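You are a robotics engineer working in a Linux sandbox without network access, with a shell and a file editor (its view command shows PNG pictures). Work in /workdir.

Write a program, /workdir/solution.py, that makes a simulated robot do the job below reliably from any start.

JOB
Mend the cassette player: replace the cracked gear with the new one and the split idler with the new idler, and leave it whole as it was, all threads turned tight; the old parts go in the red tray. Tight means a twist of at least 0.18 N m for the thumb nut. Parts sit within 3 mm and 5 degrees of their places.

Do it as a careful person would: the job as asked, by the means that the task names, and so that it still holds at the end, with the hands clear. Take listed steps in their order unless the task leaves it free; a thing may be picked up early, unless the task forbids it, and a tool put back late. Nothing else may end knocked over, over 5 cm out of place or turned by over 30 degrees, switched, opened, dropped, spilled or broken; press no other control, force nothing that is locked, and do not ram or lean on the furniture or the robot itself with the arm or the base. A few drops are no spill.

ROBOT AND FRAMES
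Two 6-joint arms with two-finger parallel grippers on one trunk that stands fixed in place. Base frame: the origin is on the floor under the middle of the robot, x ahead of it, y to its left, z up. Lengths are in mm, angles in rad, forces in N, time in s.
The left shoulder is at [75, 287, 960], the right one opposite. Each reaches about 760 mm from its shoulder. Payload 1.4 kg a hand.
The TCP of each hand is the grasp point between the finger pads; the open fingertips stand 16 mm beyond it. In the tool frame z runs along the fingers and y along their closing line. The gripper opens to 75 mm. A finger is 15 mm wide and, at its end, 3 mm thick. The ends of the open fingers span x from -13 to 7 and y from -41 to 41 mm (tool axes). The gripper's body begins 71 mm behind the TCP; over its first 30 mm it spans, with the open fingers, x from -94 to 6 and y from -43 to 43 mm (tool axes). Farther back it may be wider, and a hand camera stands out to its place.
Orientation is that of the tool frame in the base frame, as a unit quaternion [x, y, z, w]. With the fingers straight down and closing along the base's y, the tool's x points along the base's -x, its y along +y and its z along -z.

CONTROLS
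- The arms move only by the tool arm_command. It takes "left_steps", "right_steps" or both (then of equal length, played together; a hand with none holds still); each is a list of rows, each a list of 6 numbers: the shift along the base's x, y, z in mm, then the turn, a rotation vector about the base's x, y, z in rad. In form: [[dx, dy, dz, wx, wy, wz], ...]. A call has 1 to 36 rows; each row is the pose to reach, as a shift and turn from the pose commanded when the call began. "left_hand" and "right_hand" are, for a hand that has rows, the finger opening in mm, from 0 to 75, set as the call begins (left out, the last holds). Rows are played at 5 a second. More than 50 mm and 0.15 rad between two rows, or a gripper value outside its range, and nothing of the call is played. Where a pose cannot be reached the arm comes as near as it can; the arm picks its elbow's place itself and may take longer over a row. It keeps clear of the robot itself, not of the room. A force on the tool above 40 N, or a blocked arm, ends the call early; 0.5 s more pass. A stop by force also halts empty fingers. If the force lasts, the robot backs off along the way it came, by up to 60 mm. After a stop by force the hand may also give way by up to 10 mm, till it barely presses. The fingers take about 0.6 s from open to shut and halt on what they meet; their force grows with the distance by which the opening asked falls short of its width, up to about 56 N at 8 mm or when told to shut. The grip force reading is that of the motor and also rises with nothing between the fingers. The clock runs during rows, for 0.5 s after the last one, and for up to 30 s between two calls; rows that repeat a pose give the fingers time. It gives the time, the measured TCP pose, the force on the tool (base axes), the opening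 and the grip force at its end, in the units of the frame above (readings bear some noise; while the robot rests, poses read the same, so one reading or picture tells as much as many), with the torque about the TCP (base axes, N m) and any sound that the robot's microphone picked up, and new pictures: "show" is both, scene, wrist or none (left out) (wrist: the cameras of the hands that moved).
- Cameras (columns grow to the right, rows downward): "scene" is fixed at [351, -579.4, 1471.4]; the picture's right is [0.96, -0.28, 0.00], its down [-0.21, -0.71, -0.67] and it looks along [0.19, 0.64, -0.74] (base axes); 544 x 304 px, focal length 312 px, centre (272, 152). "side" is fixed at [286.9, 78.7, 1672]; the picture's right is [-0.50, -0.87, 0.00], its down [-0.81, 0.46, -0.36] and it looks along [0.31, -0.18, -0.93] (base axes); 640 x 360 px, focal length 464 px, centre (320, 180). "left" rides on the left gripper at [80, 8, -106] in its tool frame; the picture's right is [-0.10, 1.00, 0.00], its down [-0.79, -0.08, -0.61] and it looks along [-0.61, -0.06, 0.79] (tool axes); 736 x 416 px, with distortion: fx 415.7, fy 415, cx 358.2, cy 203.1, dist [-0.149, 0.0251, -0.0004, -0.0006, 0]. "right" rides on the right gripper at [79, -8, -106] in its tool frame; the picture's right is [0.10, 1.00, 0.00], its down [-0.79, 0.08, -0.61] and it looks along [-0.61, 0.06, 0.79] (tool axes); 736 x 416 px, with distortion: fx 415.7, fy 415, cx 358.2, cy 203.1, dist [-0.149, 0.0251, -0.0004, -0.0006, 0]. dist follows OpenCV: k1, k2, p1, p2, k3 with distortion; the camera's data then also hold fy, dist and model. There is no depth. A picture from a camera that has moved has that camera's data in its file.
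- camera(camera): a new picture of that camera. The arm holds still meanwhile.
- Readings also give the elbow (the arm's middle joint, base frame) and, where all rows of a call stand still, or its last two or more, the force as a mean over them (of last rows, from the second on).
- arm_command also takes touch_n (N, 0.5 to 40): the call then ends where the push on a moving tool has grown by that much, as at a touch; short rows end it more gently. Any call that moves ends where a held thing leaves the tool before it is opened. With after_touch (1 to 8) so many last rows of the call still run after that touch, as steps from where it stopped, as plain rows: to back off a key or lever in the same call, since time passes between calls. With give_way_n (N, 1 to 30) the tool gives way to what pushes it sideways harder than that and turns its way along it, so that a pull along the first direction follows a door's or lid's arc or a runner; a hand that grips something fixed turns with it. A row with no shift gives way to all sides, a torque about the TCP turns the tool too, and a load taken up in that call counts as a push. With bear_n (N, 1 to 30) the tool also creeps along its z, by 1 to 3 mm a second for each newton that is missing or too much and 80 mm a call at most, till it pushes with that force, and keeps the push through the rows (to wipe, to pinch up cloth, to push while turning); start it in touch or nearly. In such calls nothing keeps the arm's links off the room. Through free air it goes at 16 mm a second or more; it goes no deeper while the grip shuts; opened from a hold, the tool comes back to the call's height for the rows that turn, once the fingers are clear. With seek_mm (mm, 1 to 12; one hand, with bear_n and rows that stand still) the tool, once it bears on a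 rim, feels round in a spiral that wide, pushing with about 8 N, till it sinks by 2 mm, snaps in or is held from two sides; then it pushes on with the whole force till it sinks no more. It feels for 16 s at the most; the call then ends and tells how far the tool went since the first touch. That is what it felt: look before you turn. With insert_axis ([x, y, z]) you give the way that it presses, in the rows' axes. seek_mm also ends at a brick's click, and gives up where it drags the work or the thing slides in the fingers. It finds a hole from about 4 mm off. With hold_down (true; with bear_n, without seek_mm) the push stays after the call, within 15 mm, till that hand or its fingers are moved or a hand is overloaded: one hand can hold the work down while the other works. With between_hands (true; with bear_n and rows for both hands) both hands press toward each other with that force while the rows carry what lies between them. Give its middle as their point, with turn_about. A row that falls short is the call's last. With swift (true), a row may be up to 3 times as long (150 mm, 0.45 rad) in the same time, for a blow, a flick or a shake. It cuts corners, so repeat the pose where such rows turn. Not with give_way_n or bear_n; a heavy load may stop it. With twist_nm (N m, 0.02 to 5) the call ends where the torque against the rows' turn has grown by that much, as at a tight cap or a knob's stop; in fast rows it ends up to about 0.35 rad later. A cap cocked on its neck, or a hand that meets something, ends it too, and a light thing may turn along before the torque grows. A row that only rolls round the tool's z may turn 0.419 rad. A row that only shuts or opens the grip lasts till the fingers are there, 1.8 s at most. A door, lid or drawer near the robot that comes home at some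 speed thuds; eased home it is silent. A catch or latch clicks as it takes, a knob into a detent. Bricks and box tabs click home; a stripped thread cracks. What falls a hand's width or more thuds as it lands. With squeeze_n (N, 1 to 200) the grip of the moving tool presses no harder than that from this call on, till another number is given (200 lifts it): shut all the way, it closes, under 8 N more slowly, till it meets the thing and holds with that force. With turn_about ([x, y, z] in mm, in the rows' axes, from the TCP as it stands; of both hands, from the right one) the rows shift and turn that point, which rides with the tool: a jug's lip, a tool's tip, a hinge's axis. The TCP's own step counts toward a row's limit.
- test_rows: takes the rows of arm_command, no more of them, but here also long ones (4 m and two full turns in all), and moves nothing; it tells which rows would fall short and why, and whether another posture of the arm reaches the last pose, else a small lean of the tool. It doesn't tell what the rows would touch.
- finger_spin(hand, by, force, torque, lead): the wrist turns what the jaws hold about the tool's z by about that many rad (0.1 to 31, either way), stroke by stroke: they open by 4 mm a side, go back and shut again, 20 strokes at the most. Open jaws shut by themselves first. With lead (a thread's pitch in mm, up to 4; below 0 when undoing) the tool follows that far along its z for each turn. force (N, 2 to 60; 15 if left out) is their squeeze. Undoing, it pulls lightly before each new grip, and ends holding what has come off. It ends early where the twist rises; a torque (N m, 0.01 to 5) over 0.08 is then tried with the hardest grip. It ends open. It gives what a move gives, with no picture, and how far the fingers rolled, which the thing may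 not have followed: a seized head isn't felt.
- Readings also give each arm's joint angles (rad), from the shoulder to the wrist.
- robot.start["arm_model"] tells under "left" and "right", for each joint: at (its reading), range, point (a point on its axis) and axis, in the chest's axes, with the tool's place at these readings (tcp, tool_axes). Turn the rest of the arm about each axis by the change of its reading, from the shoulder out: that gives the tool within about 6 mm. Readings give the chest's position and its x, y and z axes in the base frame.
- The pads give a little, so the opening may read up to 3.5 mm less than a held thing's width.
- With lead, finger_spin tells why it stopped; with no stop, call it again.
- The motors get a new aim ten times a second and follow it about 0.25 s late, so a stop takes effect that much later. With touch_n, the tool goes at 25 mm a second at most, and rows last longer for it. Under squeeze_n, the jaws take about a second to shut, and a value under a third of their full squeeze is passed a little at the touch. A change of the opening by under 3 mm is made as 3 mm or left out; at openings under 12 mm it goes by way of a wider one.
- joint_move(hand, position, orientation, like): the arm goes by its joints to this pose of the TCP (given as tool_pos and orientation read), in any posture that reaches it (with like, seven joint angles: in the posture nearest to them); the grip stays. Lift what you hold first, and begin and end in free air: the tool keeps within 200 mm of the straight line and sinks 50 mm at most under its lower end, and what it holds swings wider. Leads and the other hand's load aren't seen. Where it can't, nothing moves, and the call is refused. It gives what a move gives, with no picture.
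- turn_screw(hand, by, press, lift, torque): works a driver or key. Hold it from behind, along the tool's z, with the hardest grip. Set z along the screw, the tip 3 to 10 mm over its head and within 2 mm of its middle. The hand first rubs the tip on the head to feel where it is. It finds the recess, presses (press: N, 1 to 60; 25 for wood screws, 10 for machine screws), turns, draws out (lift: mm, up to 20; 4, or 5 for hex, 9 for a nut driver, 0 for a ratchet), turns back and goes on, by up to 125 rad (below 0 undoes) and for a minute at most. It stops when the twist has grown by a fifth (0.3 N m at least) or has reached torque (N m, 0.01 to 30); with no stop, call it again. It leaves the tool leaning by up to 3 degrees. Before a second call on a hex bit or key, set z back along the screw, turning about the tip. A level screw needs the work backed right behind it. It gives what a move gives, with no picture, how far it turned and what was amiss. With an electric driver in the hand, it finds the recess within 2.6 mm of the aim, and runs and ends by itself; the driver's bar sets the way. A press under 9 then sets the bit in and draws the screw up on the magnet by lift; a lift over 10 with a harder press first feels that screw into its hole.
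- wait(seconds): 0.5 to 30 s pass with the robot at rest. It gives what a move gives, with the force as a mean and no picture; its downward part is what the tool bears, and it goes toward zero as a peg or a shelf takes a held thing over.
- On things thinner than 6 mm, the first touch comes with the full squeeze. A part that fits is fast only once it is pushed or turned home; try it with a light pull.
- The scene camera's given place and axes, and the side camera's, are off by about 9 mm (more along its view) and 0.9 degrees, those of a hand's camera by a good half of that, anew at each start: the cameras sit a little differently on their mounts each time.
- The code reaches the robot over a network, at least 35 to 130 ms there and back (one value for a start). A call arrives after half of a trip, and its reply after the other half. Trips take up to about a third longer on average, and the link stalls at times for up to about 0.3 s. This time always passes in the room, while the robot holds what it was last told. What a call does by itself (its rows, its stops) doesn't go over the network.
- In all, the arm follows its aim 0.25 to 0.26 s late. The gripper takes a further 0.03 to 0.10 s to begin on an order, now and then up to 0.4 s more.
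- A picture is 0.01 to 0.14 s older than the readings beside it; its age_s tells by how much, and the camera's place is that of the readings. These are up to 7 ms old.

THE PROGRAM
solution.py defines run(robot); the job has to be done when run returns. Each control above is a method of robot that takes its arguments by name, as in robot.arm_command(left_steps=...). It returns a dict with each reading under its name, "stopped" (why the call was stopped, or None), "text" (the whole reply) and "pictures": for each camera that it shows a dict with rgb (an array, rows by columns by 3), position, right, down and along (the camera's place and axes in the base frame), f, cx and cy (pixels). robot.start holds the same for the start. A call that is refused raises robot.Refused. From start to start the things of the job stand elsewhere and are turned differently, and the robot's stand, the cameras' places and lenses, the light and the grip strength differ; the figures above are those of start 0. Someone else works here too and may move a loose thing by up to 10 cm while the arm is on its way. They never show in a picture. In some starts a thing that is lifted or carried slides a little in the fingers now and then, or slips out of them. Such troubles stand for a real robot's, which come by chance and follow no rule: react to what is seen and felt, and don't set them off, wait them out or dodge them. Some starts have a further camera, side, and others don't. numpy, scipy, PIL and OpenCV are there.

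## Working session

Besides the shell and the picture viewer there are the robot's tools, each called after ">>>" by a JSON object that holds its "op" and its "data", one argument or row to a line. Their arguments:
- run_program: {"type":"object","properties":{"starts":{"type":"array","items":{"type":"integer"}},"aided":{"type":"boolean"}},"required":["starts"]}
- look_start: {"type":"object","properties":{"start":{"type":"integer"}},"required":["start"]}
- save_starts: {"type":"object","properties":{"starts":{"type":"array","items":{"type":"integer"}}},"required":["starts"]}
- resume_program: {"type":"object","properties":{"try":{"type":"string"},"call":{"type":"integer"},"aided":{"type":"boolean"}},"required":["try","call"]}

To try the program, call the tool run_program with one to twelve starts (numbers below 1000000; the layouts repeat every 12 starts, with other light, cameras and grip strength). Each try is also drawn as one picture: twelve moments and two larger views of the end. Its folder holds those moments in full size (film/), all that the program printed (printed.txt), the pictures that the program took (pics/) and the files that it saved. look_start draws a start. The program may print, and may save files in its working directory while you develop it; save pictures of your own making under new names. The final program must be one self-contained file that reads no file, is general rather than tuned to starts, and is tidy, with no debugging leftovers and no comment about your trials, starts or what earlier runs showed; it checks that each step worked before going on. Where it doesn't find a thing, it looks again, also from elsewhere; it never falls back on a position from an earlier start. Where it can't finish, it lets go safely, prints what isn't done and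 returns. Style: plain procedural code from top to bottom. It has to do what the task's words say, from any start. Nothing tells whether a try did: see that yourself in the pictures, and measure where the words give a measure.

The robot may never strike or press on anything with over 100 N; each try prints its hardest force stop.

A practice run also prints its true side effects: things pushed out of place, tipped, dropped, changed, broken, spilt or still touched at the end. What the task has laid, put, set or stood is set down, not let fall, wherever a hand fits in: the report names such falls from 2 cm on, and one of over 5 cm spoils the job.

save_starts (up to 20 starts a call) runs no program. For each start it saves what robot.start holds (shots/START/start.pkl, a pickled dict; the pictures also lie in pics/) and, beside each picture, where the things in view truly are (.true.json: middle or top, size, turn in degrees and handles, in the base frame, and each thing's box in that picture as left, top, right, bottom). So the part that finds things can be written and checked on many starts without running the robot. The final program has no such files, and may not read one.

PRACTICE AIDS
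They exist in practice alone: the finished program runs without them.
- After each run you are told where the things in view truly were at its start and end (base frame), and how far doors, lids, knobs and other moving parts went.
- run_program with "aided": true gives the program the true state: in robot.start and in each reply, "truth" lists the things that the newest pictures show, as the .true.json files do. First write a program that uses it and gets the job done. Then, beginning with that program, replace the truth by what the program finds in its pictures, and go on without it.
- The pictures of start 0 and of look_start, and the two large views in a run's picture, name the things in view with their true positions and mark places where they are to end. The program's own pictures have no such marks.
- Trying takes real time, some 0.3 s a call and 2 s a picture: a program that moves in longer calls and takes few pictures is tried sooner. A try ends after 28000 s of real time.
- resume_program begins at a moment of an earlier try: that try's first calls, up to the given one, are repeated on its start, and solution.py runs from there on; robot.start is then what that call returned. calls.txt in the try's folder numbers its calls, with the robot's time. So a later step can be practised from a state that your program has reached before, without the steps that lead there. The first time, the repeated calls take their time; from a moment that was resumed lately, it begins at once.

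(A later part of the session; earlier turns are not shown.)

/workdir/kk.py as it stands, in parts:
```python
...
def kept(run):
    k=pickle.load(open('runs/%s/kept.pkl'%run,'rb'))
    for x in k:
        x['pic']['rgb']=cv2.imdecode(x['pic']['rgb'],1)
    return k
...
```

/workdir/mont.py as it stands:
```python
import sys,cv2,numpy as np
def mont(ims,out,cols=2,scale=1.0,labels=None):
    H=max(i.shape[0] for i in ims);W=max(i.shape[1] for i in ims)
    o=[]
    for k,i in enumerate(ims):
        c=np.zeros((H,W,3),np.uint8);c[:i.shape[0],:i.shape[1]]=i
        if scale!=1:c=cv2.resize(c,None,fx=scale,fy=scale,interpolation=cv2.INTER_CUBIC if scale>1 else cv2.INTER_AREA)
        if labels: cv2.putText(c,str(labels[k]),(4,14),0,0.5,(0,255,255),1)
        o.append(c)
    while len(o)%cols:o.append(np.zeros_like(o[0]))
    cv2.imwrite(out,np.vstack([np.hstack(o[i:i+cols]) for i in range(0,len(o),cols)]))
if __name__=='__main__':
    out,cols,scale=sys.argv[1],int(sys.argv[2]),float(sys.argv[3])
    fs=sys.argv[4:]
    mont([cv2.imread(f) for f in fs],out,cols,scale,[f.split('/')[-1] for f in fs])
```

>>> {"op": "run_program", "data": {
  "starts": [0,1,2,4,5,6,7,8,9,11],
  "aided": true
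}}

```text
start 0: the program ran to its end; ended at 1650 s after 1016 calls; force stops 0; side effects: none; picture: runs/025_start0/film.png
truly, at the start (base frame, mm): cassette player middle [487.0, -31.0, 776.0], turned -109.0 degrees; gear middle [460.0, 215.0, 748.0], turned -90.0 degrees; idler middle [572.0, 236.0, 748.0], turned 14.0 degrees; reel wheel middle [484.0, -67.0, 782.0], turned -109.0 degrees; bridge bar middle [484.0, -67.0, 797.0], turned -109.0 degrees; thumb nut middle [505.0, -6.0, 808.0], turned -109.0 degrees; thumb nut middle [463.0, -129.0, 808.0], turned -109.0 degrees; cracked gear middle [471.0, -37.0, 777.0], turned -109.0 degrees; split idler middle [497.0, -93.0, 777.0], turned -109.0 degrees; deck scrap top [526.0, -260.0, 744.0], turned -93.0 degrees; red tray middle [526.0, -260.0, 752.0], turned -93.0 degrees; blue tray middle [525.0, 235.0, 746.0], turned -90.0 degrees
truly, at the end (base frame, mm): cassette player middle [474.0, -27.0, 776.0], turned -109.0 degrees; gear middle [458.0, -33.0, 777.0], turned -24.0 degrees; idler middle [484.0, -89.0, 777.0], turned -29.0 degrees; reel wheel middle [471.0, -63.0, 782.0], turned -81.0 degrees; bridge bar middle [470.0, -64.0, 797.0], turned -109.0 degrees; thumb nut middle [492.0, -2.0, 808.0], turned 71.0 degrees; thumb nut middle [450.0, -125.0, 808.0], turned 164.0 degrees; cracked gear middle [505.0, -257.0, 748.0], turned -162.0 degrees; split idler middle [555.0, -238.0, 748.0], turned -177.0 degrees; deck scrap top [526.0, -260.0, 744.0], turned -93.0 degrees; red tray middle [526.0, -260.0, 752.0], turned -93.0 degrees; blue tray middle [525.0, 235.0, 746.0], turned -90.0 degrees; orange t-shirt middle [641.0, 483.0, 781.0], its own corners (two of the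 hem, then the upper outer ends) [[640.0, 472.0, 783.0], [648.0, 476.0, 745.0], [660.0, 543.0, 745.0], [698.0, 440.0, 745.0]], the middle of its top edge [702.0, 488.0, 746.0], 17% lying open; teal tray middle [650.0, 490.0, 746.0], turned -90.0 degrees

start 1: the program ran to its end; ended at 1052 s after 697 calls; force stops 0; side effects: none; picture: runs/025_start1/film.png
truly, at the start (base frame, mm): cassette player middle [538.0, -99.0, 776.0], turned -146.0 degrees; gear middle [410.0, 154.0, 748.0], turned -90.0 degrees; idler middle [533.0, 231.0, 748.0], turned -61.0 degrees; reel wheel middle [515.0, -127.0, 782.0], turned -146.0 degrees; bridge bar middle [515.0, -127.0, 797.0], turned -146.0 degrees; thumb nut middle [568.0, -90.0, 808.0], turned -146.0 degrees; thumb nut middle [461.0, -163.0, 808.0], turned -146.0 degrees; cracked gear middle [522.0, -95.0, 777.0], turned -146.0 degrees; split idler middle [509.0, -155.0, 777.0], turned -146.0 degrees; deck scrap top [471.0, -333.0, 744.0], turned -100.0 degrees; red tray middle [471.0, -333.0, 752.0], turned -100.0 degrees; blue tray middle [475.0, 174.0, 746.0], turned -90.0 degrees
truly, at the end (base frame, mm): cassette player middle [447.0, -106.0, 776.0], turned -147.0 degrees; gear middle [431.0, -101.0, 777.0], turned -165.0 degrees; idler middle [335.0, 46.0, 744.0], turned -2.0 degrees; reel wheel middle [401.0, 35.0, 749.0], turned 130.0 degrees; bridge bar middle [401.0, -442.0, 744.0], turned 158.0 degrees; thumb nut middle [354.0, -14.0, 747.0], turned -151.0 degrees; thumb nut middle [494.0, -224.0, 747.0], turned 176.0 degrees; cracked gear middle [454.0, -333.0, 748.0], turned -171.0 degrees; split idler middle [509.0, -320.0, 748.0], turned 145.0 degrees; deck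 scrap top [471.0, -333.0, 744.0], turned -100.0 degrees; red tray middle [471.0, -333.0, 752.0], turned -100.0 degrees; blue tray middle [475.0, 174.0, 746.0], turned -90.0 degrees; orange t-shirt middle [591.0, 433.0, 781.0], its own corners (two of the hem, then the upper outer ends) [[590.0, 422.0, 783.0], [598.0, 426.0, 745.0], [610.0, 493.0, 745.0], [648.0, 390.0, 745.0]], the middle of its top edge [652.0, 438.0, 746.0], 17% lying open; teal tray middle [600.0, 440.0, 746.0], turned -90.0 degrees
Stopped: the new idler would not go on. Not done: fit the new idler; put back the reel wheel; put back the bridge bar; screw the outer thumb nut on tight; screw the inner thumb nut on tight; check the cracked gear in the red tray; check the split idler in the red tray; slide the player back.

start 2: the program ran to its end; ended at 1697 s after 1057 calls; force stops 0; side effects: none; picture: runs/025_start2/film.png
truly, at the start (base frame, mm): cassette player middle [473.0, -35.0, 776.0], turned -70.0 degrees; gear middle [460.0, 215.0, 748.0], turned -90.0 degrees; idler middle [572.0, 262.0, 748.0], turned 106.0 degrees; reel wheel middle [493.0, -65.0, 782.0], turned -70.0 degrees; bridge bar middle [493.0, -65.0, 797.0], turned -70.0 degrees; thumb nut middle [471.0, -4.0, 808.0], turned -70.0 degrees; thumb nut middle [516.0, -126.0, 808.0], turned -70.0 degrees; cracked gear middle [464.0, -50.0, 777.0], turned -70.0 degrees; split idler middle [519.0, -77.0, 777.0], turned -70.0 degrees; deck scrap top [531.0, -281.0, 744.0], turned -86.0 degrees; red tray middle [531.0, -281.0, 752.0], turned -86.0 degrees; blue tray middle [525.0, 235.0, 746.0], turned -90.0 degrees
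truly, at the end (base frame, mm): cassette player middle [452.0, -48.0, 776.0], turned -69.0 degrees; gear middle [443.0, -63.0, 777.0], turned 141.0 degrees; idler middle [499.0, -89.0, 777.0], turned -119.0 degrees; reel wheel middle [472.0, -77.0, 782.0], turned -69.0 degrees; bridge bar middle [473.0, -76.0, 797.0], turned -69.0 degrees; thumb nut middle [449.0, -17.0, 808.0], turned -147.0 degrees; thumb nut middle [496.0, -138.0, 808.0], turned -131.0 degrees; cracked gear middle [515.0, -283.0, 748.0], turned -6.0 degrees; split idler middle [564.0, -304.0, 748.0], turned -89.0 degrees; deck scrap top [531.0, -285.0, 744.0], turned -87.0 degrees; blue tray middle [526.0, 236.0, 746.0], turned -90.0 degrees; red tray middle [531.0, -285.0, 752.0], turned -87.0 degrees; orange t-shirt middle [641.0, 483.0, 781.0], its own corners (two of the hem, then the upper outer ends) [[640.0, 472.0, 783.0], [648.0, 476.0, 745.0], [660.0, 543.0, 745.0], [698.0, 440.0, 745.0]], the middle of its top edge [702.0, 488.0, 746.0], 17% lying open

start 4: the program ran to its end; ended at 583 s after 371 calls; force stops 0; side effects: none; picture: runs/025_start4/film.png
truly, at the start (base frame, mm): cassette player middle [485.0, -110.0, 776.0], turned -93.0 degrees; gear middle [499.0, 153.0, 748.0], turned -86.0 degrees; idler middle [545.0, 233.0, 748.0], turned 56.0 degrees; reel wheel middle [492.0, -146.0, 782.0], turned -93.0 degrees; bridge bar middle [492.0, -146.0, 797.0], turned -93.0 degrees; thumb nut middle [496.0, -81.0, 808.0], turned -93.0 degrees; thumb nut middle [488.0, -211.0, 808.0], turned -93.0 degrees; cracked gear middle [472.0, -121.0, 777.0], turned -93.0 degrees; split idler middle [511.0, -168.0, 777.0], turned -93.0 degrees; deck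 scrap top [572.0, -328.0, 744.0], turned -86.0 degrees; red tray middle [572.0, -328.0, 752.0], turned -86.0 degrees; blue tray middle [563.0, 177.0, 746.0], turned -86.0 degrees
truly, at the end (base frame, mm): cassette player middle [478.0, -98.0, 776.0], turned -135.0 degrees; gear middle [499.0, 153.0, 748.0], turned -86.0 degrees; idler middle [545.0, 233.0, 748.0], turned 56.0 degrees; reel wheel middle [459.0, -129.0, 782.0], turned -128.0 degrees; bridge bar middle [458.0, -129.0, 797.0], turned -135.0 degrees; thumb nut middle [505.0, -83.0, 810.0], turned 132.0 degrees; thumb nut middle [435.0, -282.0, 747.0], turned -106.0 degrees; cracked gear middle [461.0, -97.0, 777.0], turned -130.0 degrees; split idler middle [459.0, -158.0, 777.0], turned -131.0 degrees; deck scrap top [572.0, -328.0, 744.0], turned -86.0 degrees; red tray middle [572.0, -328.0, 752.0], turned -86.0 degrees; blue tray middle [563.0, 177.0, 746.0], turned -86.0 degrees
Stopped: the way was again and again not as expected. Not done: take off the inner thumb nut; take off the bridge bar; take off the reel wheel; put the cracked gear in the red tray; fit the new gear; put the split idler in the red tray; fit the new idler; put back the reel wheel; put back the bridge bar; screw the outer thumb nut on tight; screw the inner thumb nut on tight; check the cracked gear in the red tray; check the split idler in the red tray; slide the player back.

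start 5: the program ran to its end; ended at 1604 s after 984 calls; force stops 0; side effects: none; picture: runs/025_start5/film.png
truly, at the start (base frame, mm): cassette player middle [474.0, -84.0, 776.0], turned -98.0 degrees; gear middle [412.0, 168.0, 748.0], turned -100.0 degrees; idler middle [470.0, 125.0, 748.0], turned -23.0 degrees; reel wheel middle [478.0, -120.0, 782.0], turned -98.0 degrees; bridge bar middle [478.0, -120.0, 797.0], turned -98.0 degrees; thumb nut middle [487.0, -56.0, 808.0], turned -98.0 degrees; thumb nut middle [469.0, -184.0, 808.0], turned -98.0 degrees; cracked gear middle [460.0, -93.0, 777.0], turned -98.0 degrees; split idler middle [495.0, -143.0, 777.0], turned -98.0 degrees; deck scrap top [544.0, -317.0, 744.0], turned -96.0 degrees; red tray middle [544.0, -317.0, 752.0], turned -96.0 degrees; blue tray middle [480.0, 177.0, 746.0], turned -100.0 degrees
truly, at the end (base frame, mm): cassette player middle [456.0, -91.0, 776.0], turned -98.0 degrees; gear middle [442.0, -99.0, 777.0], turned 179.0 degrees; idler middle [477.0, -150.0, 777.0], turned -83.0 degrees; reel wheel middle [460.0, -126.0, 782.0], turned -97.0 degrees; bridge bar middle [460.0, -127.0, 797.0], turned -98.0 degrees; thumb nut middle [469.0, -62.0, 808.0], turned 78.0 degrees; thumb nut middle [451.0, -191.0, 808.0], turned -136.0 degrees; cracked gear middle [521.0, -315.0, 748.0], turned 163.0 degrees; split idler middle [576.0, -302.0, 748.0], turned -33.0 degrees; deck scrap top [544.0, -317.0, 744.0], turned -96.0 degrees; blue tray middle [480.0, 178.0, 746.0], turned -100.0 degrees; red tray middle [544.0, -317.0, 752.0], turned -96.0 degrees; orange t-shirt middle [641.0, 433.0, 781.0], its own corners (two of the hem, then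 the upper outer ends) [[640.0, 422.0, 783.0], [648.0, 426.0, 745.0], [660.0, 493.0, 745.0], [698.0, 390.0, 745.0]], the middle of its top edge [702.0, 438.0, 746.0], 17% lying open; teal tray middle [650.0, 440.0, 746.0], turned -90.0 degrees

start 6: the program ran to its end; ended at 1258 s after 937 calls; force stops 0; side effects: none; picture: runs/025_start6/film.png
truly, at the start (base frame, mm): cassette player middle [524.0, 75.0, 776.0], turned -53.0 degrees; gear middle [460.0, 315.0, 748.0], turned -90.0 degrees; idler middle [470.0, 384.0, 748.0], turned 94.0 degrees; reel wheel middle [552.0, 53.0, 782.0], turned -53.0 degrees; bridge bar middle [552.0, 53.0, 797.0], turned -53.0 degrees; thumb nut middle [513.0, 105.0, 808.0], turned -53.0 degrees; thumb nut middle [591.0, 0.0, 808.0], turned -53.0 degrees; cracked gear middle [520.0, 59.0, 777.0], turned -53.0 degrees; split idler middle [581.0, 48.0, 777.0], turned -53.0 degrees; deck scrap top [534.0, -183.0, 744.0], turned -85.0 degrees; red tray middle [534.0, -183.0, 752.0], turned -85.0 degrees; blue tray middle [525.0, 335.0, 746.0], turned -90.0 degrees
truly, at the end (base frame, mm): cassette player middle [419.0, 24.0, 776.0], turned -82.0 degrees; gear middle [408.0, 11.0, 777.0], turned -141.0 degrees; idler middle [456.0, -27.0, 777.0], turned -1.0 degrees; reel wheel middle [433.0, -9.0, 782.0], turned -74.0 degrees; bridge bar middle [432.0, -9.0, 797.0], turned -82.0 degrees; thumb nut middle [409.0, 196.0, 747.0], turned -72.0 degrees; thumb nut middle [401.0, -155.0, 747.0], turned 15.0 degrees; cracked gear middle [511.0, -179.0, 748.0], turned 164.0 degrees; split idler middle [563.0, -195.0, 748.0], turned -87.0 degrees; deck scrap top [534.0, -184.0, 744.0], turned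 -85.0 degrees; blue tray middle [528.0, 334.0, 746.0], turned -90.0 degrees; red tray middle [534.0, -184.0, 752.0], turned -85.0 degrees; yellow tub middle [660.0, -442.0, 762.0], turned -90.0 degrees
Stopped: the outer thumb nut would not go on. Not done: screw the outer thumb nut on tight; screw the inner thumb nut on tight; check the cracked gear in the red tray; check the split idler in the red tray; slide the player back.

start 7: the program ran to its end; ended at 1701 s after 1044 calls; force stops 0; side effects: none; picture: runs/025_start7/film.png
truly, at the start (base frame, mm): cassette player middle [487.0, 50.0, 776.0], turned -96.0 degrees; gear middle [410.0, 265.0, 748.0], turned -90.0 degrees; idler middle [491.0, 288.0, 748.0], turned -20.0 degrees; reel wheel middle [492.0, 14.0, 782.0], turned -96.0 degrees; bridge bar middle [492.0, 14.0, 797.0], turned -96.0 degrees; thumb nut middle [499.0, 79.0, 808.0], turned -96.0 degrees; thumb nut middle [485.0, -51.0, 808.0], turned -96.0 degrees; cracked gear middle [473.0, 40.0, 777.0], turned -96.0 degrees; split idler middle [510.0, -9.0, 777.0], turned -96.0 degrees; deck scrap top [496.0, -219.0, 744.0], turned -95.0 degrees; blue tray middle [475.0, 285.0, 746.0], turned -90.0 degrees; red tray middle [496.0, -219.0, 752.0], turned -95.0 degrees
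truly, at the end (base frame, mm): cassette player middle [483.0, 44.0, 776.0], turned -98.0 degrees; gear middle [469.0, 35.0, 777.0], turned -153.0 degrees; idler middle [505.0, -16.0, 777.0], turned -60.0 degrees; reel wheel middle [487.0, 8.0, 782.0], turned -98.0 degrees; bridge bar middle [488.0, 8.0, 797.0], turned -98.0 degrees; thumb nut middle [496.0, 72.0, 808.0], turned -123.0 degrees; thumb nut middle [478.0, -57.0, 808.0], turned 6.0 degrees; cracked gear middle [476.0, -216.0, 748.0], turned -39.0 degrees; split idler middle [530.0, -200.0, 748.0], turned -91.0 degrees; deck scrap top [496.0, -219.0, 744.0], turned -95.0 degrees; blue tray middle [475.0, 285.0, 746.0], turned -90.0 degrees; red tray middle [496.0, -219.0, 752.0], turned -95.0 degrees; orange t-shirt middle [591.0, 533.0, 781.0], its own corners (two of the hem, then the upper outer ends) [[590.0, 522.0, 783.0], [598.0, 526.0, 745.0], [610.0, 593.0, 745.0], [648.0, 490.0, 745.0]], the middle of its top edge [652.0, 538.0, 746.0], 17% lying open; yellow tub middle [610.0, -492.0, 762.0], turned -90.0 degrees; teal tray middle [600.0, 540.0, 746.0], turned -90.0 degrees

start 8: the program ran to its end; ended at 1711 s after 1014 calls; force stops 0; side effects: none; picture: runs/025_start8/film.png
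truly, at the start (base frame, mm): cassette player middle [491.0, 78.0, 776.0], turned -66.0 degrees; gear middle [360.0, 315.0, 748.0], turned -90.0 degrees; idler middle [396.0, 384.0, 748.0], turned -34.0 degrees; reel wheel middle [513.0, 50.0, 782.0], turned -66.0 degrees; bridge bar middle [513.0, 50.0, 797.0], turned -66.0 degrees; thumb nut middle [486.0, 109.0, 808.0], turned -66.0 degrees; thumb nut middle [540.0, -9.0, 808.0], turned -66.0 degrees; cracked gear middle [483.0, 63.0, 777.0], turned -66.0 degrees; split idler middle [540.0, 40.0, 777.0], turned -66.0 degrees; deck scrap top [422.0, -157.0, 744.0], turned -84.0 degrees; red tray middle [422.0, -157.0, 752.0], turned -84.0 degrees; blue tray middle [425.0, 335.0, 746.0], turned -90.0 degrees
truly, at the end (base frame, mm): cassette player middle [501.0, 68.0, 776.0], turned -66.0 degrees; gear middle [493.0, 53.0, 777.0], turned -133.0 degrees; idler middle [550.0, 30.0, 777.0], turned -145.0 degrees; reel wheel middle [523.0, 41.0, 782.0], turned -67.0 degrees; bridge bar middle [524.0, 40.0, 797.0], turned -66.0 degrees; thumb nut middle [497.0, 99.0, 808.0], turned -10.0 degrees; thumb nut middle [550.0, -19.0, 808.0], turned -121.0 degrees; cracked gear middle [431.0, -151.0, 748.0], turned -145.0 degrees; split idler middle [382.0, -135.0, 748.0], turned 108.0 degrees; deck scrap top [421.0, -158.0, 744.0], turned -84.0 degrees; blue tray middle [426.0, 335.0, 746.0], turned -90.0 degrees; red tray middle [421.0, -158.0, 752.0], turned -84.0 degrees; yellow tub middle [560.0, -442.0, 762.0], turned -90.0 degrees; orange t-shirt middle [541.0, 583.0, 781.0], its own corners (two of the hem, then the upper outer ends) [[540.0, 573.0, 783.0], [547.0, 576.0, 745.0], [560.0, 643.0, 745.0], [598.0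, 541.0, 745.0]], the middle of its top edge [602.0, 588.0, 746.0], 17% lying open; teal tray middle [550.0, 590.0, 746.0], turned -90.0 degrees

start 9: the program ran to its end; ended at 1063 s after 703 calls; force stops 0; side effects: none; picture: runs/025_start9/film.png
truly, at the start (base frame, mm): cassette player middle [514.0, -93.0, 776.0], turned -106.0 degrees; gear middle [510.0, 165.0, 748.0], turned -90.0 degrees; idler middle [529.0, 235.0, 748.0], turned 130.0 degrees; reel wheel middle [513.0, -129.0, 782.0], turned -106.0 degrees; bridge bar middle [513.0, -129.0, 797.0], turned -106.0 degrees; thumb nut middle [530.0, -66.0, 808.0], turned -106.0 degrees; thumb nut middle [495.0, -191.0, 808.0], turned -106.0 degrees; cracked gear middle [498.0, -100.0, 777.0], turned -106.0 degrees; split idler middle [527.0, -154.0, 777.0], turned -106.0 degrees; deck scrap top [604.0, -331.0, 744.0], turned -79.0 degrees; blue tray middle [575.0, 185.0, 746.0], turned -90.0 degrees; red tray middle [604.0, -331.0, 752.0], turned -79.0 degrees
truly, at the end (base frame, mm): cassette player middle [454.0, -115.0, 776.0], turned -88.0 degrees; gear middle [442.0, -126.0, 777.0], turned -152.0 degrees; idler middle [419.0, -316.0, 744.0], turned -122.0 degrees; reel wheel middle [428.0, -453.0, 749.0], turned -51.0 degrees; bridge bar middle [471.0, -432.0, 744.0], turned 133.0 degrees; thumb nut middle [455.0, -347.0, 747.0], turned -147.0 degrees; thumb nut middle [445.0, -286.0, 747.0], turned -121.0 degrees; cracked gear middle [552.0, -317.0, 748.0], turned -70.0 degrees; split idler middle [553.0, -376.0, 748.0], turned -113.0 degrees; deck scrap top [596.0, -336.0, 744.0], turned -79.0 degrees; red tray middle [596.0, -336.0, 752.0], turned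 -79.0 degrees; blue tray middle [575.0, 184.0, 746.0], turned -90.0 degrees; orange t-shirt middle [691.0, 433.0, 781.0], its own corners (two of the hem, then the upper outer ends) [[690.0, 422.0, 783.0], [698.0, 426.0, 745.0], [710.0, 492.0, 745.0], [748.0, 390.0, 745.0]], the middle of its top edge [752.0, 438.0, 746.0], 17% lying open
Stopped: the new idler would not go on. Not done: fit the new idler; put back the reel wheel; put back the bridge bar; screw the outer thumb nut on tight; screw the inner thumb nut on tight; check the cracked gear in the red tray; check the split idler in the red tray; slide the player back.

start 11: the program ran to its end; ended at 1603 s after 985 calls; force stops 0; side effects: none; picture: runs/025_start11/film.png
truly, at the start (base frame, mm): cassette player middle [464.0, -104.0, 776.0], turned -88.0 degrees; gear middle [410.0, 160.0, 748.0], turned -96.0 degrees; idler middle [529.0, 191.0, 748.0], turned 59.0 degrees; reel wheel middle [474.0, -138.0, 782.0], turned -88.0 degrees; bridge bar middle [474.0, -138.0, 797.0], turned -88.0 degrees; thumb nut middle [471.0, -73.0, 808.0], turned -88.0 degrees; thumb nut middle [477.0, -203.0, 808.0], turned -88.0 degrees; cracked gear middle [451.0, -115.0, 777.0], turned -88.0 degrees; split idler middle [495.0, -158.0, 777.0], turned -88.0 degrees; deck scrap top [475.0, -325.0, 744.0], turned -90.0 degrees; red tray middle [475.0, -325.0, 752.0], turned -90.0 degrees; blue tray middle [476.0, 174.0, 746.0], turned -96.0 degrees
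truly, at the end (base frame, mm): cassette player middle [464.0, -104.0, 776.0], turned -87.0 degrees; gear middle [452.0, -116.0, 777.0], turned 10.0 degrees; idler middle [496.0, -158.0, 777.0], turned -6.0 degrees; reel wheel middle [475.0, -139.0, 782.0], turned -87.0 degrees; bridge bar middle [475.0, -139.0, 797.0], turned -88.0 degrees; thumb nut middle [472.0, -74.0, 808.0], turned 32.0 degrees; thumb nut middle [478.0, -203.0, 808.0], turned -154.0 degrees; cracked gear middle [470.0, -323.0, 748.0], turned -169.0 degrees; split idler middle [513.0, -296.0, 748.0], turned -21.0 degrees; deck scrap top [475.0, -325.0, 744.0], turned -90.0 degrees; red tray middle [475.0, -325.0, 752.0], turned -90.0 degrees; blue tray middle [477.0, 173.0, 746.0], turned -96.0 degrees; orange t-shirt middle [591.0, 433.0, 781.0], its own corners (two of the hem, then the upper outer ends) [[590.0, 422.0, 783.0], [598.0, 426.0, 745.0], [610.0, 493.0, 745.0], [648.0, 390.0, 745.0]], the middle of its top edge [652.0, 438.0, 746.0], 17% lying open; teal tray middle [600.0, 440.0, 746.0], turned -90.0 degrees
```

```bash
cd /workdir; for s in 0 1 2 4 5 6 7 8 9 11; do echo "--- $s"; awk '/=== step/{st=$6" "$7" "$8" "$9} /CAUGHT/{c[st]++} /SURPRISE/{print $1,$2,st,$3,$4} /left the tool/{print $1,$2,st,"LEFT TOOL"} END{for(k in c)print "   caught",k,c[k]}' runs/025_start$s/log.txt | head -24; done
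```

```text
--- 0
938 #180 mount reel wheel call SURPRISE part
1087 #211 mount outer thumb nut LEFT TOOL
1087 #211 mount outer thumb nut SURPRISE part
   caught mount outer thumb nut 1
   caught mount new idler call 5
--- 1
   caught mount new idler call 14
--- 2
   caught mount outer thumb nut 3
   caught mount reel wheel call 1
   caught mount inner thumb nut 2
--- 4
384 #84 park inner thumb nut SURPRISE way
402 #89 park inner thumb nut SURPRISE way
421 #94 park inner thumb nut SURPRISE way
441 #99 park inner thumb nut SURPRISE way
474 #105 park inner thumb nut SURPRISE player
494 #109 park inner thumb nut SURPRISE way
514 #114 park inner thumb nut SURPRISE way
534 #119 park inner thumb nut SURPRISE way
556 #124 park inner thumb nut SURPRISE way
--- 5
   caught mount bridge bar call 1
   caught mount inner thumb nut 1
--- 6
   caught mount outer thumb nut 14
   caught mount new idler call 13
   caught mount reel wheel call 2
   caught mount new gear call 2
--- 7
773 #143 mount new gear call SURPRISE part
   caught mount outer thumb nut 1
   caught mount new idler call 7
--- 8
1296 #211 mount inner thumb nut SURPRISE part
   caught mount new idler call 1
   caught mount inner thumb nut 1
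--- 9
   caught mount new idler call 14
--- 11
   caught mount outer thumb nut 2
   caught mount new idler call 1
```

```bash
cd /workdir && awk '/=== step 8/{p=1} p' runs/025_start1/log.txt | cut -c1-170 | head -64
```

```text
 802 #142 === step 8 mount new idler call 465
 802 #142 spot new idler [346.  48.] yaw 0.0 room 25 cost 17 [367, 437]
 804 #142 take new idler left pitch 0.0 cost 0.5 d 463 turn -1.3
 811 #143    see new idler 0.65 0.56 0.65 0.56 [ 1.6  0.   2.4 -0.1 -0.  -0. ]
 813 #144    see new idler 0.66 0.60 0.66 0.60 [-0.4  0.2 -0.1 -0.  -0.   0. ]
 820 #144    floor True -0.2 5.2 [-0.5  0.1 -8.4]
 823 #145    see new idler 0.67 0.59 0.67 0.59 [-0.   0.4 -0.  -0.  -0.  -0. ]
 823 #145    held [ 0.8  0.1 15.4] tip [-290.3 -244.9    4.6] ax [-0.2  0.4] yaw 61 q2 1.20 q5 -1.28 w 34.0 F [2.8, -0.1, 0.7] Mz 0.01 lead [ 0.   0.2 -3.7 -0.   0.2 -0. 
 830 #146    see new idler 0.70 0.75 0.70 0.75 [ 0.1 -0.2 -0.  -0.4 -0.3 -0. ]
 837 #146 lay new idler True [-0.6  1.9  0.2] [ 0.3 -3.3 -5.5] [345.4  49.9 740.2]
 845 #146 take new idler right pitch 0.0 cost 0.2 d 438 turn 0.1
 852 #147    see new idler 0.76 0.63 0.76 0.63 [ 2.5 -1.   0.3  0.1 -0.  -0. ]
 854 #148    see new idler 0.72 0.61 0.72 0.61 [ 0.8 -0.6  0.1  0.1 -0.1 -0. ]
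 862 #148    floor True -0.2 0.4 [-1.9 -0.5 -8.7]
 866 #149    see new idler 0.64 0.56 0.64 0.56 [ 0.3 -0.1  0.   0.1 -0.  -0. ]
 866 #149    held [ 1.2 -0.1 14.9] tip [ -29.  -196.2   -0.2] ax [-0.1  0.2] yaw -152 q2 1.12 q5 -0.13 w 34.0 F [-1.1, -1.3, 1.5] Mz 0.01 lead [-0.2 -0.8 -3.2  0.   0.  -
 875 #150    look 0.72 [-0.1 -0.3  0.3  0.2  0.3  0.1]
 875 #151    see new idler 0.70 0.72 0.70 0.72 [-0.  -0.  -0.   0.4 -0.3  0. ]
 877 #152    look 0.67 [-0.1 -0.1  0.2 -0.4 -0.   0. ]
 877 #153    see new idler 0.67 0.74 0.67 0.74 [ 0.   0.1 -0.   0.5 -0.1 -0. ]
 878 #153    hover 0 [-0.4  0.2  4.1] [0. 0.] [-1.2  0.5 -3. ] held [ 1.1 -0.  14.9]
 881 #153    CAUGHT [-0.6 -0.1 -1.4] [-1.8 -0.2 -9.6]
 882 #154    look 0.67 [-0.1  1.3 -0.6 -0.3 -0.   0.1]
 882 #155    see new idler 0.64 0.67 0.64 0.67 [-0.4 -0.8 -0.  -0.4  0.2  0. ]
 885 #156    look 0.67 [-0.3 -0.4  0.8 -0.3  0.1  0.1]
 885 #157    see new idler 0.63 0.67 0.63 0.67 [-0.  -0.  -0.  -0.2  0.2 -0. ]
 890 #157    hover 1 [-0.1 -0.   4.9] [-0.  0.] [-0.5  0.2  1.7] held [ 2.1 -0.  13.6]
 894 #157    CAUGHT [ 0.7 -0.1 -1.7] [-0.5  0.8 -7.8]
 895 #158    look 0.67 [ 0.2 -0.2 -0.7  0.  -0.1 -0.1]
 895 #159    see new idler 0.57 0.63 0.57 0.63 [-0.6 -1.4  0.  -1.1  0.6  0. ]
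 898 #160    look 0.67 [ 0.2  0.3  0.6  0.1  0.1 -0. ]
 898 #161    see new idler 0.59 0.63 0.58 0.62 [-0.  -0.1  0.  -0.4  0.2  0. ]
 902 #161    hover 2 [-0.2 -0.6  3.5] [ 0.1 -0.8] [ 0.2 -0.   2. ] held [ 3.7 -0.1 11.9]
 904 #161    CAUGHT [-1.6  0.2  1.7] [-3.2 -0.4 -8.4]
 906 #162    look 0.67 [ 0.4 -1.1 -0.5  0.3 -0.2 -0.2]
 906 #163    see new idler 0.66 0.70 0.66 0.70 [ 0.6  1.5 -0.   1.  -0.4  0. ]
 909 #164    look 0.65 [-0.5  0.1  0.5 -0.   0.1  0.2]
 909 #165    see new idler 0.65 0.69 0.65 0.69 [ 0.   0.1 -0.   0.6 -0.2  0. ]
 911 #165    hover 3 [0.3 0.8 3.4] [0.6 0.8] [-1.5 -1.3 -1.6] held [ 2.   0.  13.7]
 914 #165    CAUGHT [ 0.6  1.  -1.6] [-1.6 -1.4 -8.6]
 915 #166    look 0.67 [ 0.6 -0.4 -0.4 -0.3 -0.  -0.2]
 915 #167    see new idler 0.57 0.62 0.56 0.62 [-0.5 -1.3  0.  -1.1  0.5  0. ]
 918 #168    look 0.67 [-0.3  0.3  0.7 -0.   0.1  0.1]
 918 #169    see new idler 0.57 0.62 0.56 0.62 [-0.  -0.1  0.  -0.3  0.1  0. ]
 925 #169    hover 4 [-1.4 -1.1  2.9] [-1.1 -0.2] [-1.1 -1.2  0.5] held [ 3.5 -0.1 12.2]
 927 #169    CAUGHT [-2.1 -0.5  1. ] [-1.7 -1.3 -5.6]
 928 #170    look 0.67 [ 0.3  0.7 -0.6  0.2 -0.1  0. ]
 928 #171    see new idler 0.62 0.65 0.62 0.65 [ 0.3  0.9 -0.   0.6 -0.1  0. ]
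 931 #172    look 0.65 [-0.8 -0.1  0.2 -0.2  0.1  0.1]
 931 #173    see new idler 0.61 0.64 0.61 0.64 [-0.   0.1 -0.   0.3  0.2 -0. ]
 935 #173    hover 5 [ 0.8 -0.9  3.6] [ 1.  -0.7] [1.3 1.  2.3] held [ 2.5  0.1 13.2]
 938 #173    CAUGHT [-1.  -0.5  0.2] [-1.9 -0.7 -6.5]
 939 #174    look 0.66 [ 0.   0.3 -0.5 -0.1 -0.1  0. ]
 939 #175    see new idler 0.62 0.67 0.62 0.67 [ 0.1  0.2 -0.   0.2  0.   0. ]
 942 #176    look 0.68 [-0.1 -0.6  0.6  0.1  0.1 -0. ]
 942 #177    see new idler 0.63 0.66 0.63 0.66 [ 0.   0.1 -0.   0.3  0.   0. ]
 949 #177    hover 6 [0.3 0.7 1.4] [-0.4  1.3] [-1.1 -0.5 -0. ] held [ 2.2  0.1 13.5]
 951 #177    CAUGHT [-0.6  1.4  0.2] [-1.8 -0.6 -6.8]
 952 #178    look 0.67 [ 0.5 -0.2 -0.4 -0.1  0.  -0.1]
 952 #179    see new idler 0.65 0.68 0.65 0.68 [ 0.   0.1 -0.   0.1  0.  -0. ]
 955 #180    look 0.67 [-0.5  0.1  0.2 -0.1 -0.   0. ]
 955 #181    see new idler 0.65 0.68 0.65 0.68 [ 0.  0. -0.  0. -0. -0.]
 961 #181    hover 7 [-0.9 -1.2  3. ] [-0.7 -1.3] [-1.7  0.9 -0.2] held [ 2.   0.1 13.7]
 964 #181    CAUGHT [-0.7 -1.4 -0.4] [-1.1  1.  -8.8]
```

```bash
cd /workdir && cat > kk2.py <<'E'
import pickle,cv2,numpy as np,sys
from mont import mont
def load(run):
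    K=pickle.load(open(f'runs/{run}/kept.pkl','rb'))
    return K
def rgb(k): return cv2.imdecode(k['pic']['rgb'],1)
if __name__=='__main__':
    run=sys.argv[1]; K=load(run)
    x0,y0,x1,y1=map(int,sys.argv[2].split(',')); s=float(sys.argv[3]); cols=int(sys.argv[4])
    ims=[];lab=[]
    for t in map(float,sys.argv[5:]):
        k=min(K,key=lambda k:abs(k['t']-t))
        im=rgb(k)[y0:y1,x0:x1,::-1]
        ims.append((255*(im/255.)**.7).astype(np.uint8));lab.append('%.0f'%k['t'])
    mont(ims,'v/a.png',cols,s,lab)
E
python3 kk2.py 025_start1 260,90,480,270 3 2 875 877 882 895 && echo ok
```

```text
ok
```

View /workdir/v/a.png

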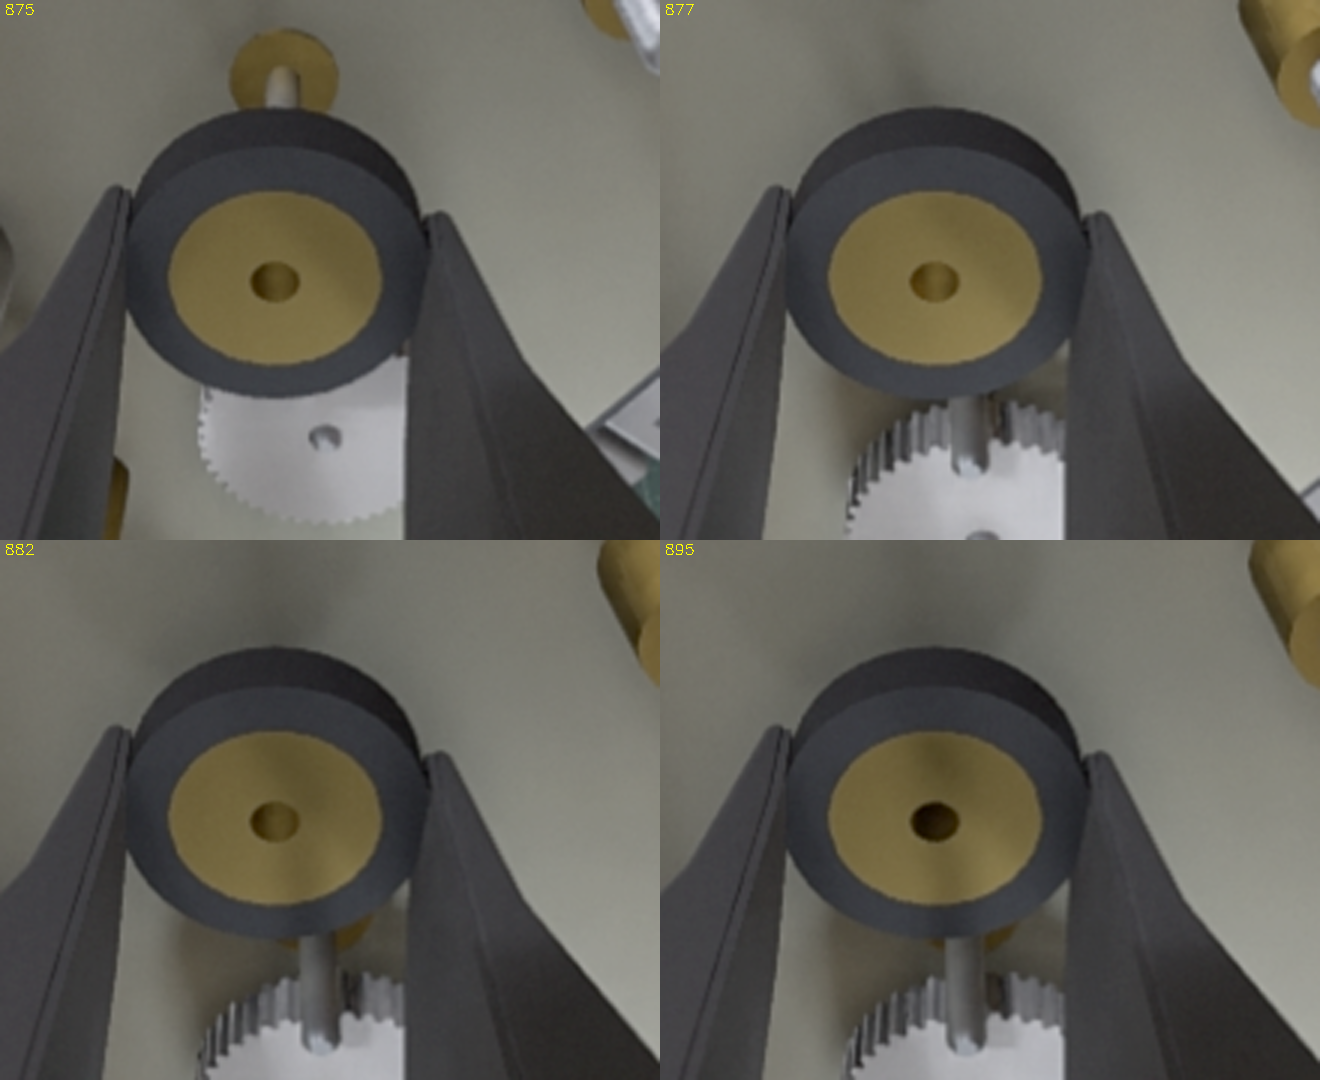

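```bash
cd /workdir && for s in 0 2 5 7 8 11 6 9; do echo "--- $s"; awk '/=== step 8/{p=1} /=== step 9/{p=0} p' runs/025_start$s/log.txt | grep -E 'CAUGHT|   on |seated|  held' | cut -c10-100 | tail -16 | awk '{printf "%s | ", $0; if (NR%2==0) print ""} END{print ""}' | sed 's/  */ /g'; done
```

```text
--- 0
 held [ 3.3 -0. 15.8] tip [-319.7 71.2 1.9] ax [-1.6 12.1] yaw 97 q2 1.01 q5 -0.04 | held [ 2.9 -0.1 16.2] tip [-182.4 -110.8 2.3] ax [-20.4 -8.8] yaw -158 q2 0.97 q5 - | 
 CAUGHT [ 0.5 0.4 -2.4] [-1.8 0.5 -8.2] | CAUGHT [ 0.2 -0.1 1.3] [ 0.9 0.6 -7.8] | 
 CAUGHT [-1. -1.6 0.1] [ 1. -1.6 -7.6] | CAUGHT [0.5 1.1 0.6] [-0.4 -0.8 -6.7] | 
 CAUGHT [-2.8 1.4 -0.2] [-2.1 -2. -8.4] | on [ 1.7 0.2 -6.5] [-1. 0. -3.2] | 
 seated [1.4 0.3 0.4] [-1.5 0.1 -5.7] | 
--- 2
 held [ 1.9 0.3 16.3] tip [-283.5 217.7 4.2] ax [ 7.8 15.9] yaw 65 q2 1.14 q5 -0.02 | held [ 0.4 -0. 15.2] tip [-203. -27. -0.7] ax [ 0.3 -0.3] yaw -142 q2 1.00 q5 -1. | 
 on [ 0.2 0.2 -11.4] [-0.1 -1. -1.8] | seated [-1.9 1. 0.1] [-0.2 -3.2 -8.9] | 

--- 5
 held [ 1.2 0.1 14.9] tip [-251. -25. 3.4] ax [0.2 0.2] yaw -2 q2 1.37 q5 -1.20 w | held [-0.2 -0. 15.9] tip [-183.8 -113.7 2.3] ax [-6. -1.] yaw -168 q2 1.00 q5 -0.78 | 
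 on [ 0.6 -0. -7.8] [-1.1 0.5 -4.5] | seated [ 0.4 -0.8 0.1] [-0.1 0.4 -7.9] | 

--- 7
 held [ 3.8 0.2 15.8] tip [-304.7 15. 4.6] ax [-1.3 17.3] yaw 94 q2 1.77 q5 -0.04 | CAUGHT [ 1.2 -0.1 -1.3] [ 0.2 1. -7.9] | 
 CAUGHT [ 0.4 -1. 0.3] [ 1.4 0.2 -6.7] | CAUGHT [ 0.5 -0.9 0.1] [ 1. -0.1 -9. ] | 
 CAUGHT [ 1.2 1.3 -0.2] [ 0.7 1.6 -9.3] | CAUGHT [-0.8 0.9 0.3] [-1.2 0.3 -6.4] | 
 CAUGHT [ 0.8 -1.2 0.2] [ 1.1 -3.1 -6. ] | CAUGHT [-0.8 1.3 -0.3] [ 0.3 1. -6.2] | 
 on [-1.6 -2.7 -7.1] [ 3. -1.6 -3.3] | seated [-0.7 -1.9 0.5] [ 2.3 0.5 -10.4] | 

--- 8
 held [ 0.1 0.1 15. ] tip [-313.2 139.7 0.7] ax [0. 0.3] yaw 158 q2 1.98 q5 1.26 w | CAUGHT [0.7 0.1 1.2] [-0.6 0.8 -7.3] | 
 on [ 0.5 0.5 -7.6] [-0.4 0.9 -3.8] | seated [ 1.2 -0.4 0.8] [ 0.4 1.8 -11.7] | 

--- 11
 held [-0. 0.1 15.3] tip [-325.6 68.4 3.7] ax [-0.1 0.1] yaw 152 q2 1.01 q5 1.26 | held [-0.2 -0.1 15. ] tip [-125.7 -132.3 -1.3] ax [ 0.4 -0.2] yaw 92 q2 1.62 q5 0.64 | 
 CAUGHT [ 0.1 0.6 -1.5] [-0.3 -0.4 -5.6] | on [ 0.6 -0.5 -6.8] [ 1.3 -0. -2.9] | 
 seated [ 0.5 -0.2 1.3] [ 0.8 -0.7 -6.5] | 
--- 6
 held [ 2.6 0.1 16.1] tip [-385. 90.9 4.9] ax [-15.8 7.7] yaw 154 q2 1.70 q5 1. | CAUGHT [ 0.9 -0.4 -0.6] [-0. 0.6 -9. ] | 
 CAUGHT [1.7 1.3 0.2] [ -1.1 2.2 -10. ] | CAUGHT [ 1.1 -0.4 -0.2] [ 0.1 1.3 -9.9] | 
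 CAUGHT [ 1.4 1.5 -0.1] [ 0.3 1.4 -6.6] | CAUGHT [-1.3 -0.5 -0.3] [ 1. 0.9 -6.5] | 
 CAUGHT [ 1.9 -0.7 0.6] [ 0. 1.6 -7.2] | CAUGHT [ 1.2 2. -0.1] [-1. 1.7 -6. ] | 
 CAUGHT [-0.7 -1.4 -1.5] [ 0.3 -2.3 -6.1] | CAUGHT [1.2 1.5 1.8] [-1.1 -0.3 -8.5] | 
 CAUGHT [-0.3 1.5 -0.4] [-0.2 1.4 -9. ] | CAUGHT [ 1.4 -0.9 0.3] [-0.8 0.9 -8.5] | 
 CAUGHT [ 0.7 1.4 -0.3] [ 0.3 0.5 -10.9] | CAUGHT [-0.5 0.4 -0.2] [-0.3 1.6 -8.6] | 
 on [-0.3 -2.5 -8. ] [ 2.4 -1.4 1.1] | seated [-0.2 -2.2 0.7] [ 1.9 -1.5 -7.1] | 

--- 9
 held [ 0.1 -0. 15. ] tip [-381.3 81.5 4.4] ax [-0.2 -0. ] yaw 20 q2 1.09 q5 -0.93 | held [ 2.8 -0.2 16. ] tip [-207.4 -23.2 1.8] ax [-11. 12.6] yaw 131 q2 1.01 q5 -0 | 
 CAUGHT [-0.4 0.6 -0.5] [-0.8 -2.3 -6.3] | CAUGHT [0.1 1.1 0.2] [-1.6 -0.6 -8.6] | 
 CAUGHT [-0.2 0.3 0.2] [-1.2 0.7 -6.6] | CAUGHT [ 0.2 0.8 -0. ] [-0.7 -0.6 -6. ] | 
 CAUGHT [-1. 2.1 -0. ] [-2.3 -1.3 -7.7] | CAUGHT [0.1 0.4 0.3] [-1.8 -1.2 -6.5] | 
 CAUGHT [-0.1 -0.3 -1.6] [ 2.4 1.4 -7.5] | CAUGHT [-0.6 -0.8 1.1] [ 0.2 -0.8 -6.3] | 
 CAUGHT [ 1.1 2.4 -0.1] [-2.3 -0.1 -8.2] | CAUGHT [-1.9 1.2 0.2] [-1. -0. -6.2] | 
 CAUGHT [-0.8 -1. -0.3] [-0.5 -1.6 -9. ] | CAUGHT [0.3 2.1 0.1] [-0.8 0.1 -9. ] | 
 CAUGHT [-1.6 -1.1 -0.9] [-0.7 1.2 -7.6] | CAUGHT [2. 0.4 0.7] [-0.4 -0.2 -6. ] | 
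```

```bash
cd /workdir && for s in 0 2 5 7 8 11 6 9 1; do echo "--- $s"; awk '/=== step/{st=$5} (st==6||st>=9)&&/   on |seated|nut on/{printf "%s:%s | ", st, $0} END{print ""}' runs/025_start$s/log.txt | sed -E 's/ +/ /g; s/: ?[0-9]+ #[0-9]+//g; s/\] \[[^]]*\]/]/g'; done; python3 - <<'E'
import json,glob,numpy as np
R=[]
for d in glob.glob('/workdir/shots/*/'):
    fs=glob.glob(d+'pics/*scene.true.json') or glob.glob(d+'*scene*.true.json')
    if not fs: continue
    t=json.load(open(fs[0]))
    t=t if isinstance(t,list) else t.get('things',t)
    if not R: print(t[0])
    g={}
    for x in t: g.setdefault(x['name'],[]).append(x)
    try:
        n=[np.array(x['centre'][:2]) for x in g['thumb nut']]; c=(n[0]+n[1])/2
        a=np.radians(g['cassette player'][0]['yaw']); Rm=np.array([[np.cos(a),np.sin(a)],[-np.sin(a),np.cos(a)]])
        R.append(np.r_[Rm@(np.array(g['split idler'][0]['centre'][:2])-c),Rm@(np.array(g['cracked gear'][0]['centre'][:2])-c),Rm@(np.array(g['reel wheel'][0]['centre'][:2])-c)])
    except Exception as e: pass
R=np.array(R);print(len(R),R.mean(0).round(2),R.std(0).round(2))
E
```

```text
--- 0
6 on [ 0.2 0. -6.7] | 6 seated [ 0.2 0.3 -1.1] | 9 on [-0.1 -0.2 -7. ] | 9 seated [-0.4 -0.2 -1.5] | 10 on [ -0.3 -0.9 -10.2 -0.3 -0.6 -10.4] | 10 seated [ 0.4 -1.3 -0.2] | 12 on [-0.9 1.4 -4.7] | 12 nut on [-0.7 1.4 4.4] | 
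--- 2
6 on [-1.4 -0.5 -8.1] | 6 seated [-0.4 -0.4 0.8] | 9 on [-1.2 -0.4 -7.5] | 9 seated [-1.6 0.2 -2.1] | 10 on [ 0.7 0.4 -9.1 0.7 0.3 -8.8] | 10 seated [-0. 0.8 -0.1] | 11 on [-0.2 -0.6 -3.8] | 11 nut on [-0.1 -0.3 6. ] | 12 on [ 0.8 -1.5 -3.6] | 12 nut on [ 0.7 -0.9 6.5] | 
--- 5
6 on [ 0.4 -0.3 -8.7] | 6 seated [ 0.7 -0.3 0.6] | 9 on [ 0.1 0.3 -9.8] | 9 seated [ 0.2 0.6 -1.6] | 10 on [ 0.5 -0.6 -10. 0.5 -0.2 -9.7] | 10 seated [0.2 0.9 0. ] | 11 on [-0.4 -0. -4. ] | 11 nut on [-0.5 0.1 5.7] | 12 on [ 0.4 -0.5 -4. ] | 12 nut on [-0.8 0.6 5.7] | 
--- 7
6 on [ 0.3 -0.5 -8.6] | 6 seated [-0.2 0.1 -0.5] | 9 on [ 0.8 0.4 -9.6] | 9 seated [ 1.1 2.1 -1.6] | 10 on [ 0.1 0.8 -6.7 0.1 0.9 -7. ] | 10 seated [0. 1. 0.] | 11 on [-1.4 -1.6 -2.6] | 11 nut on [-0.6 -1.3 6. ] | 12 on [-0.1 0.1 -4. ] | 12 nut on [ 0. -0.2 4.8] | 
--- 8
6 on [ 0.6 -0.1 -9.5] | 6 seated [ 0.6 -0.1 -0.4] | 9 on [ 0.9 -0.1 -6.5] | 9 seated [ 0.8 -0. -1.1] | 10 on [ 0.3 0.2 -8.3 0.3 0.2 -8. ] | 10 seated [0.9 0.3 0.2] | 11 on [-0.7 -0.2 -4.2] | 11 nut on [-0.2 0.1 5.1] | 12 on [-0.6 -0.1 -3.4] | 12 nut on [-0.4 -0.4 6.1] | 
--- 11
6 on [-0.7 0.1 -6.7] | 6 seated [-1. 0.1 -0.7] | 9 on [ 0.5 0.5 -7.1] | 9 seated [ 1.3 0.8 -0.3] | 10 on [-0. -0.8 -6.1 -0. -0.8 -6. ] | 10 seated [-0.3 -0.6 -0.9] | 11 on [-1.4 -1.4 -4.1] | 11 nut on [-1.4 -0.6 5.6] | 12 on [-0.5 -0.6 -4.3] | 12 nut on [ 0.1 -0.3 4.9] | 
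--- 6
6 on [ 0.7 -0.7 -9.7] | 6 seated [ 0.2 -0.3 -0.2] | 9 on [-0.2 -0.1 -7.1] | 9 seated [-0.2 0.1 -1.5] | 10 on [-0.2 0.4 -6.4 -0.2 0.5 -6.6] | 10 seated [0.1 0.7 0.3] | 
--- 9
6 on [ 0.9 0.3 -6.8] | 6 seated [0.6 0. 0.1] | 
--- 1
6 on [-0.3 -0.3 -7.5] | 6 seated [-0.3 -0.2 -0.9] | 
{'name': 'cassette player', 'centre': [474.0, -36.0, 776.0], 'size': [250.0, 158.0, 72.0], 'yaw': -75.0, 'tilt': 0, 'foot_top_z': [740.0, 811.0], 'box': [214, 124, 280, 215]}
32 [ 20.54  20.42 -24.08 -21.93  -0.06   0.13] [0.41 0.34 0.35 0.37 0.22 0.35]
```

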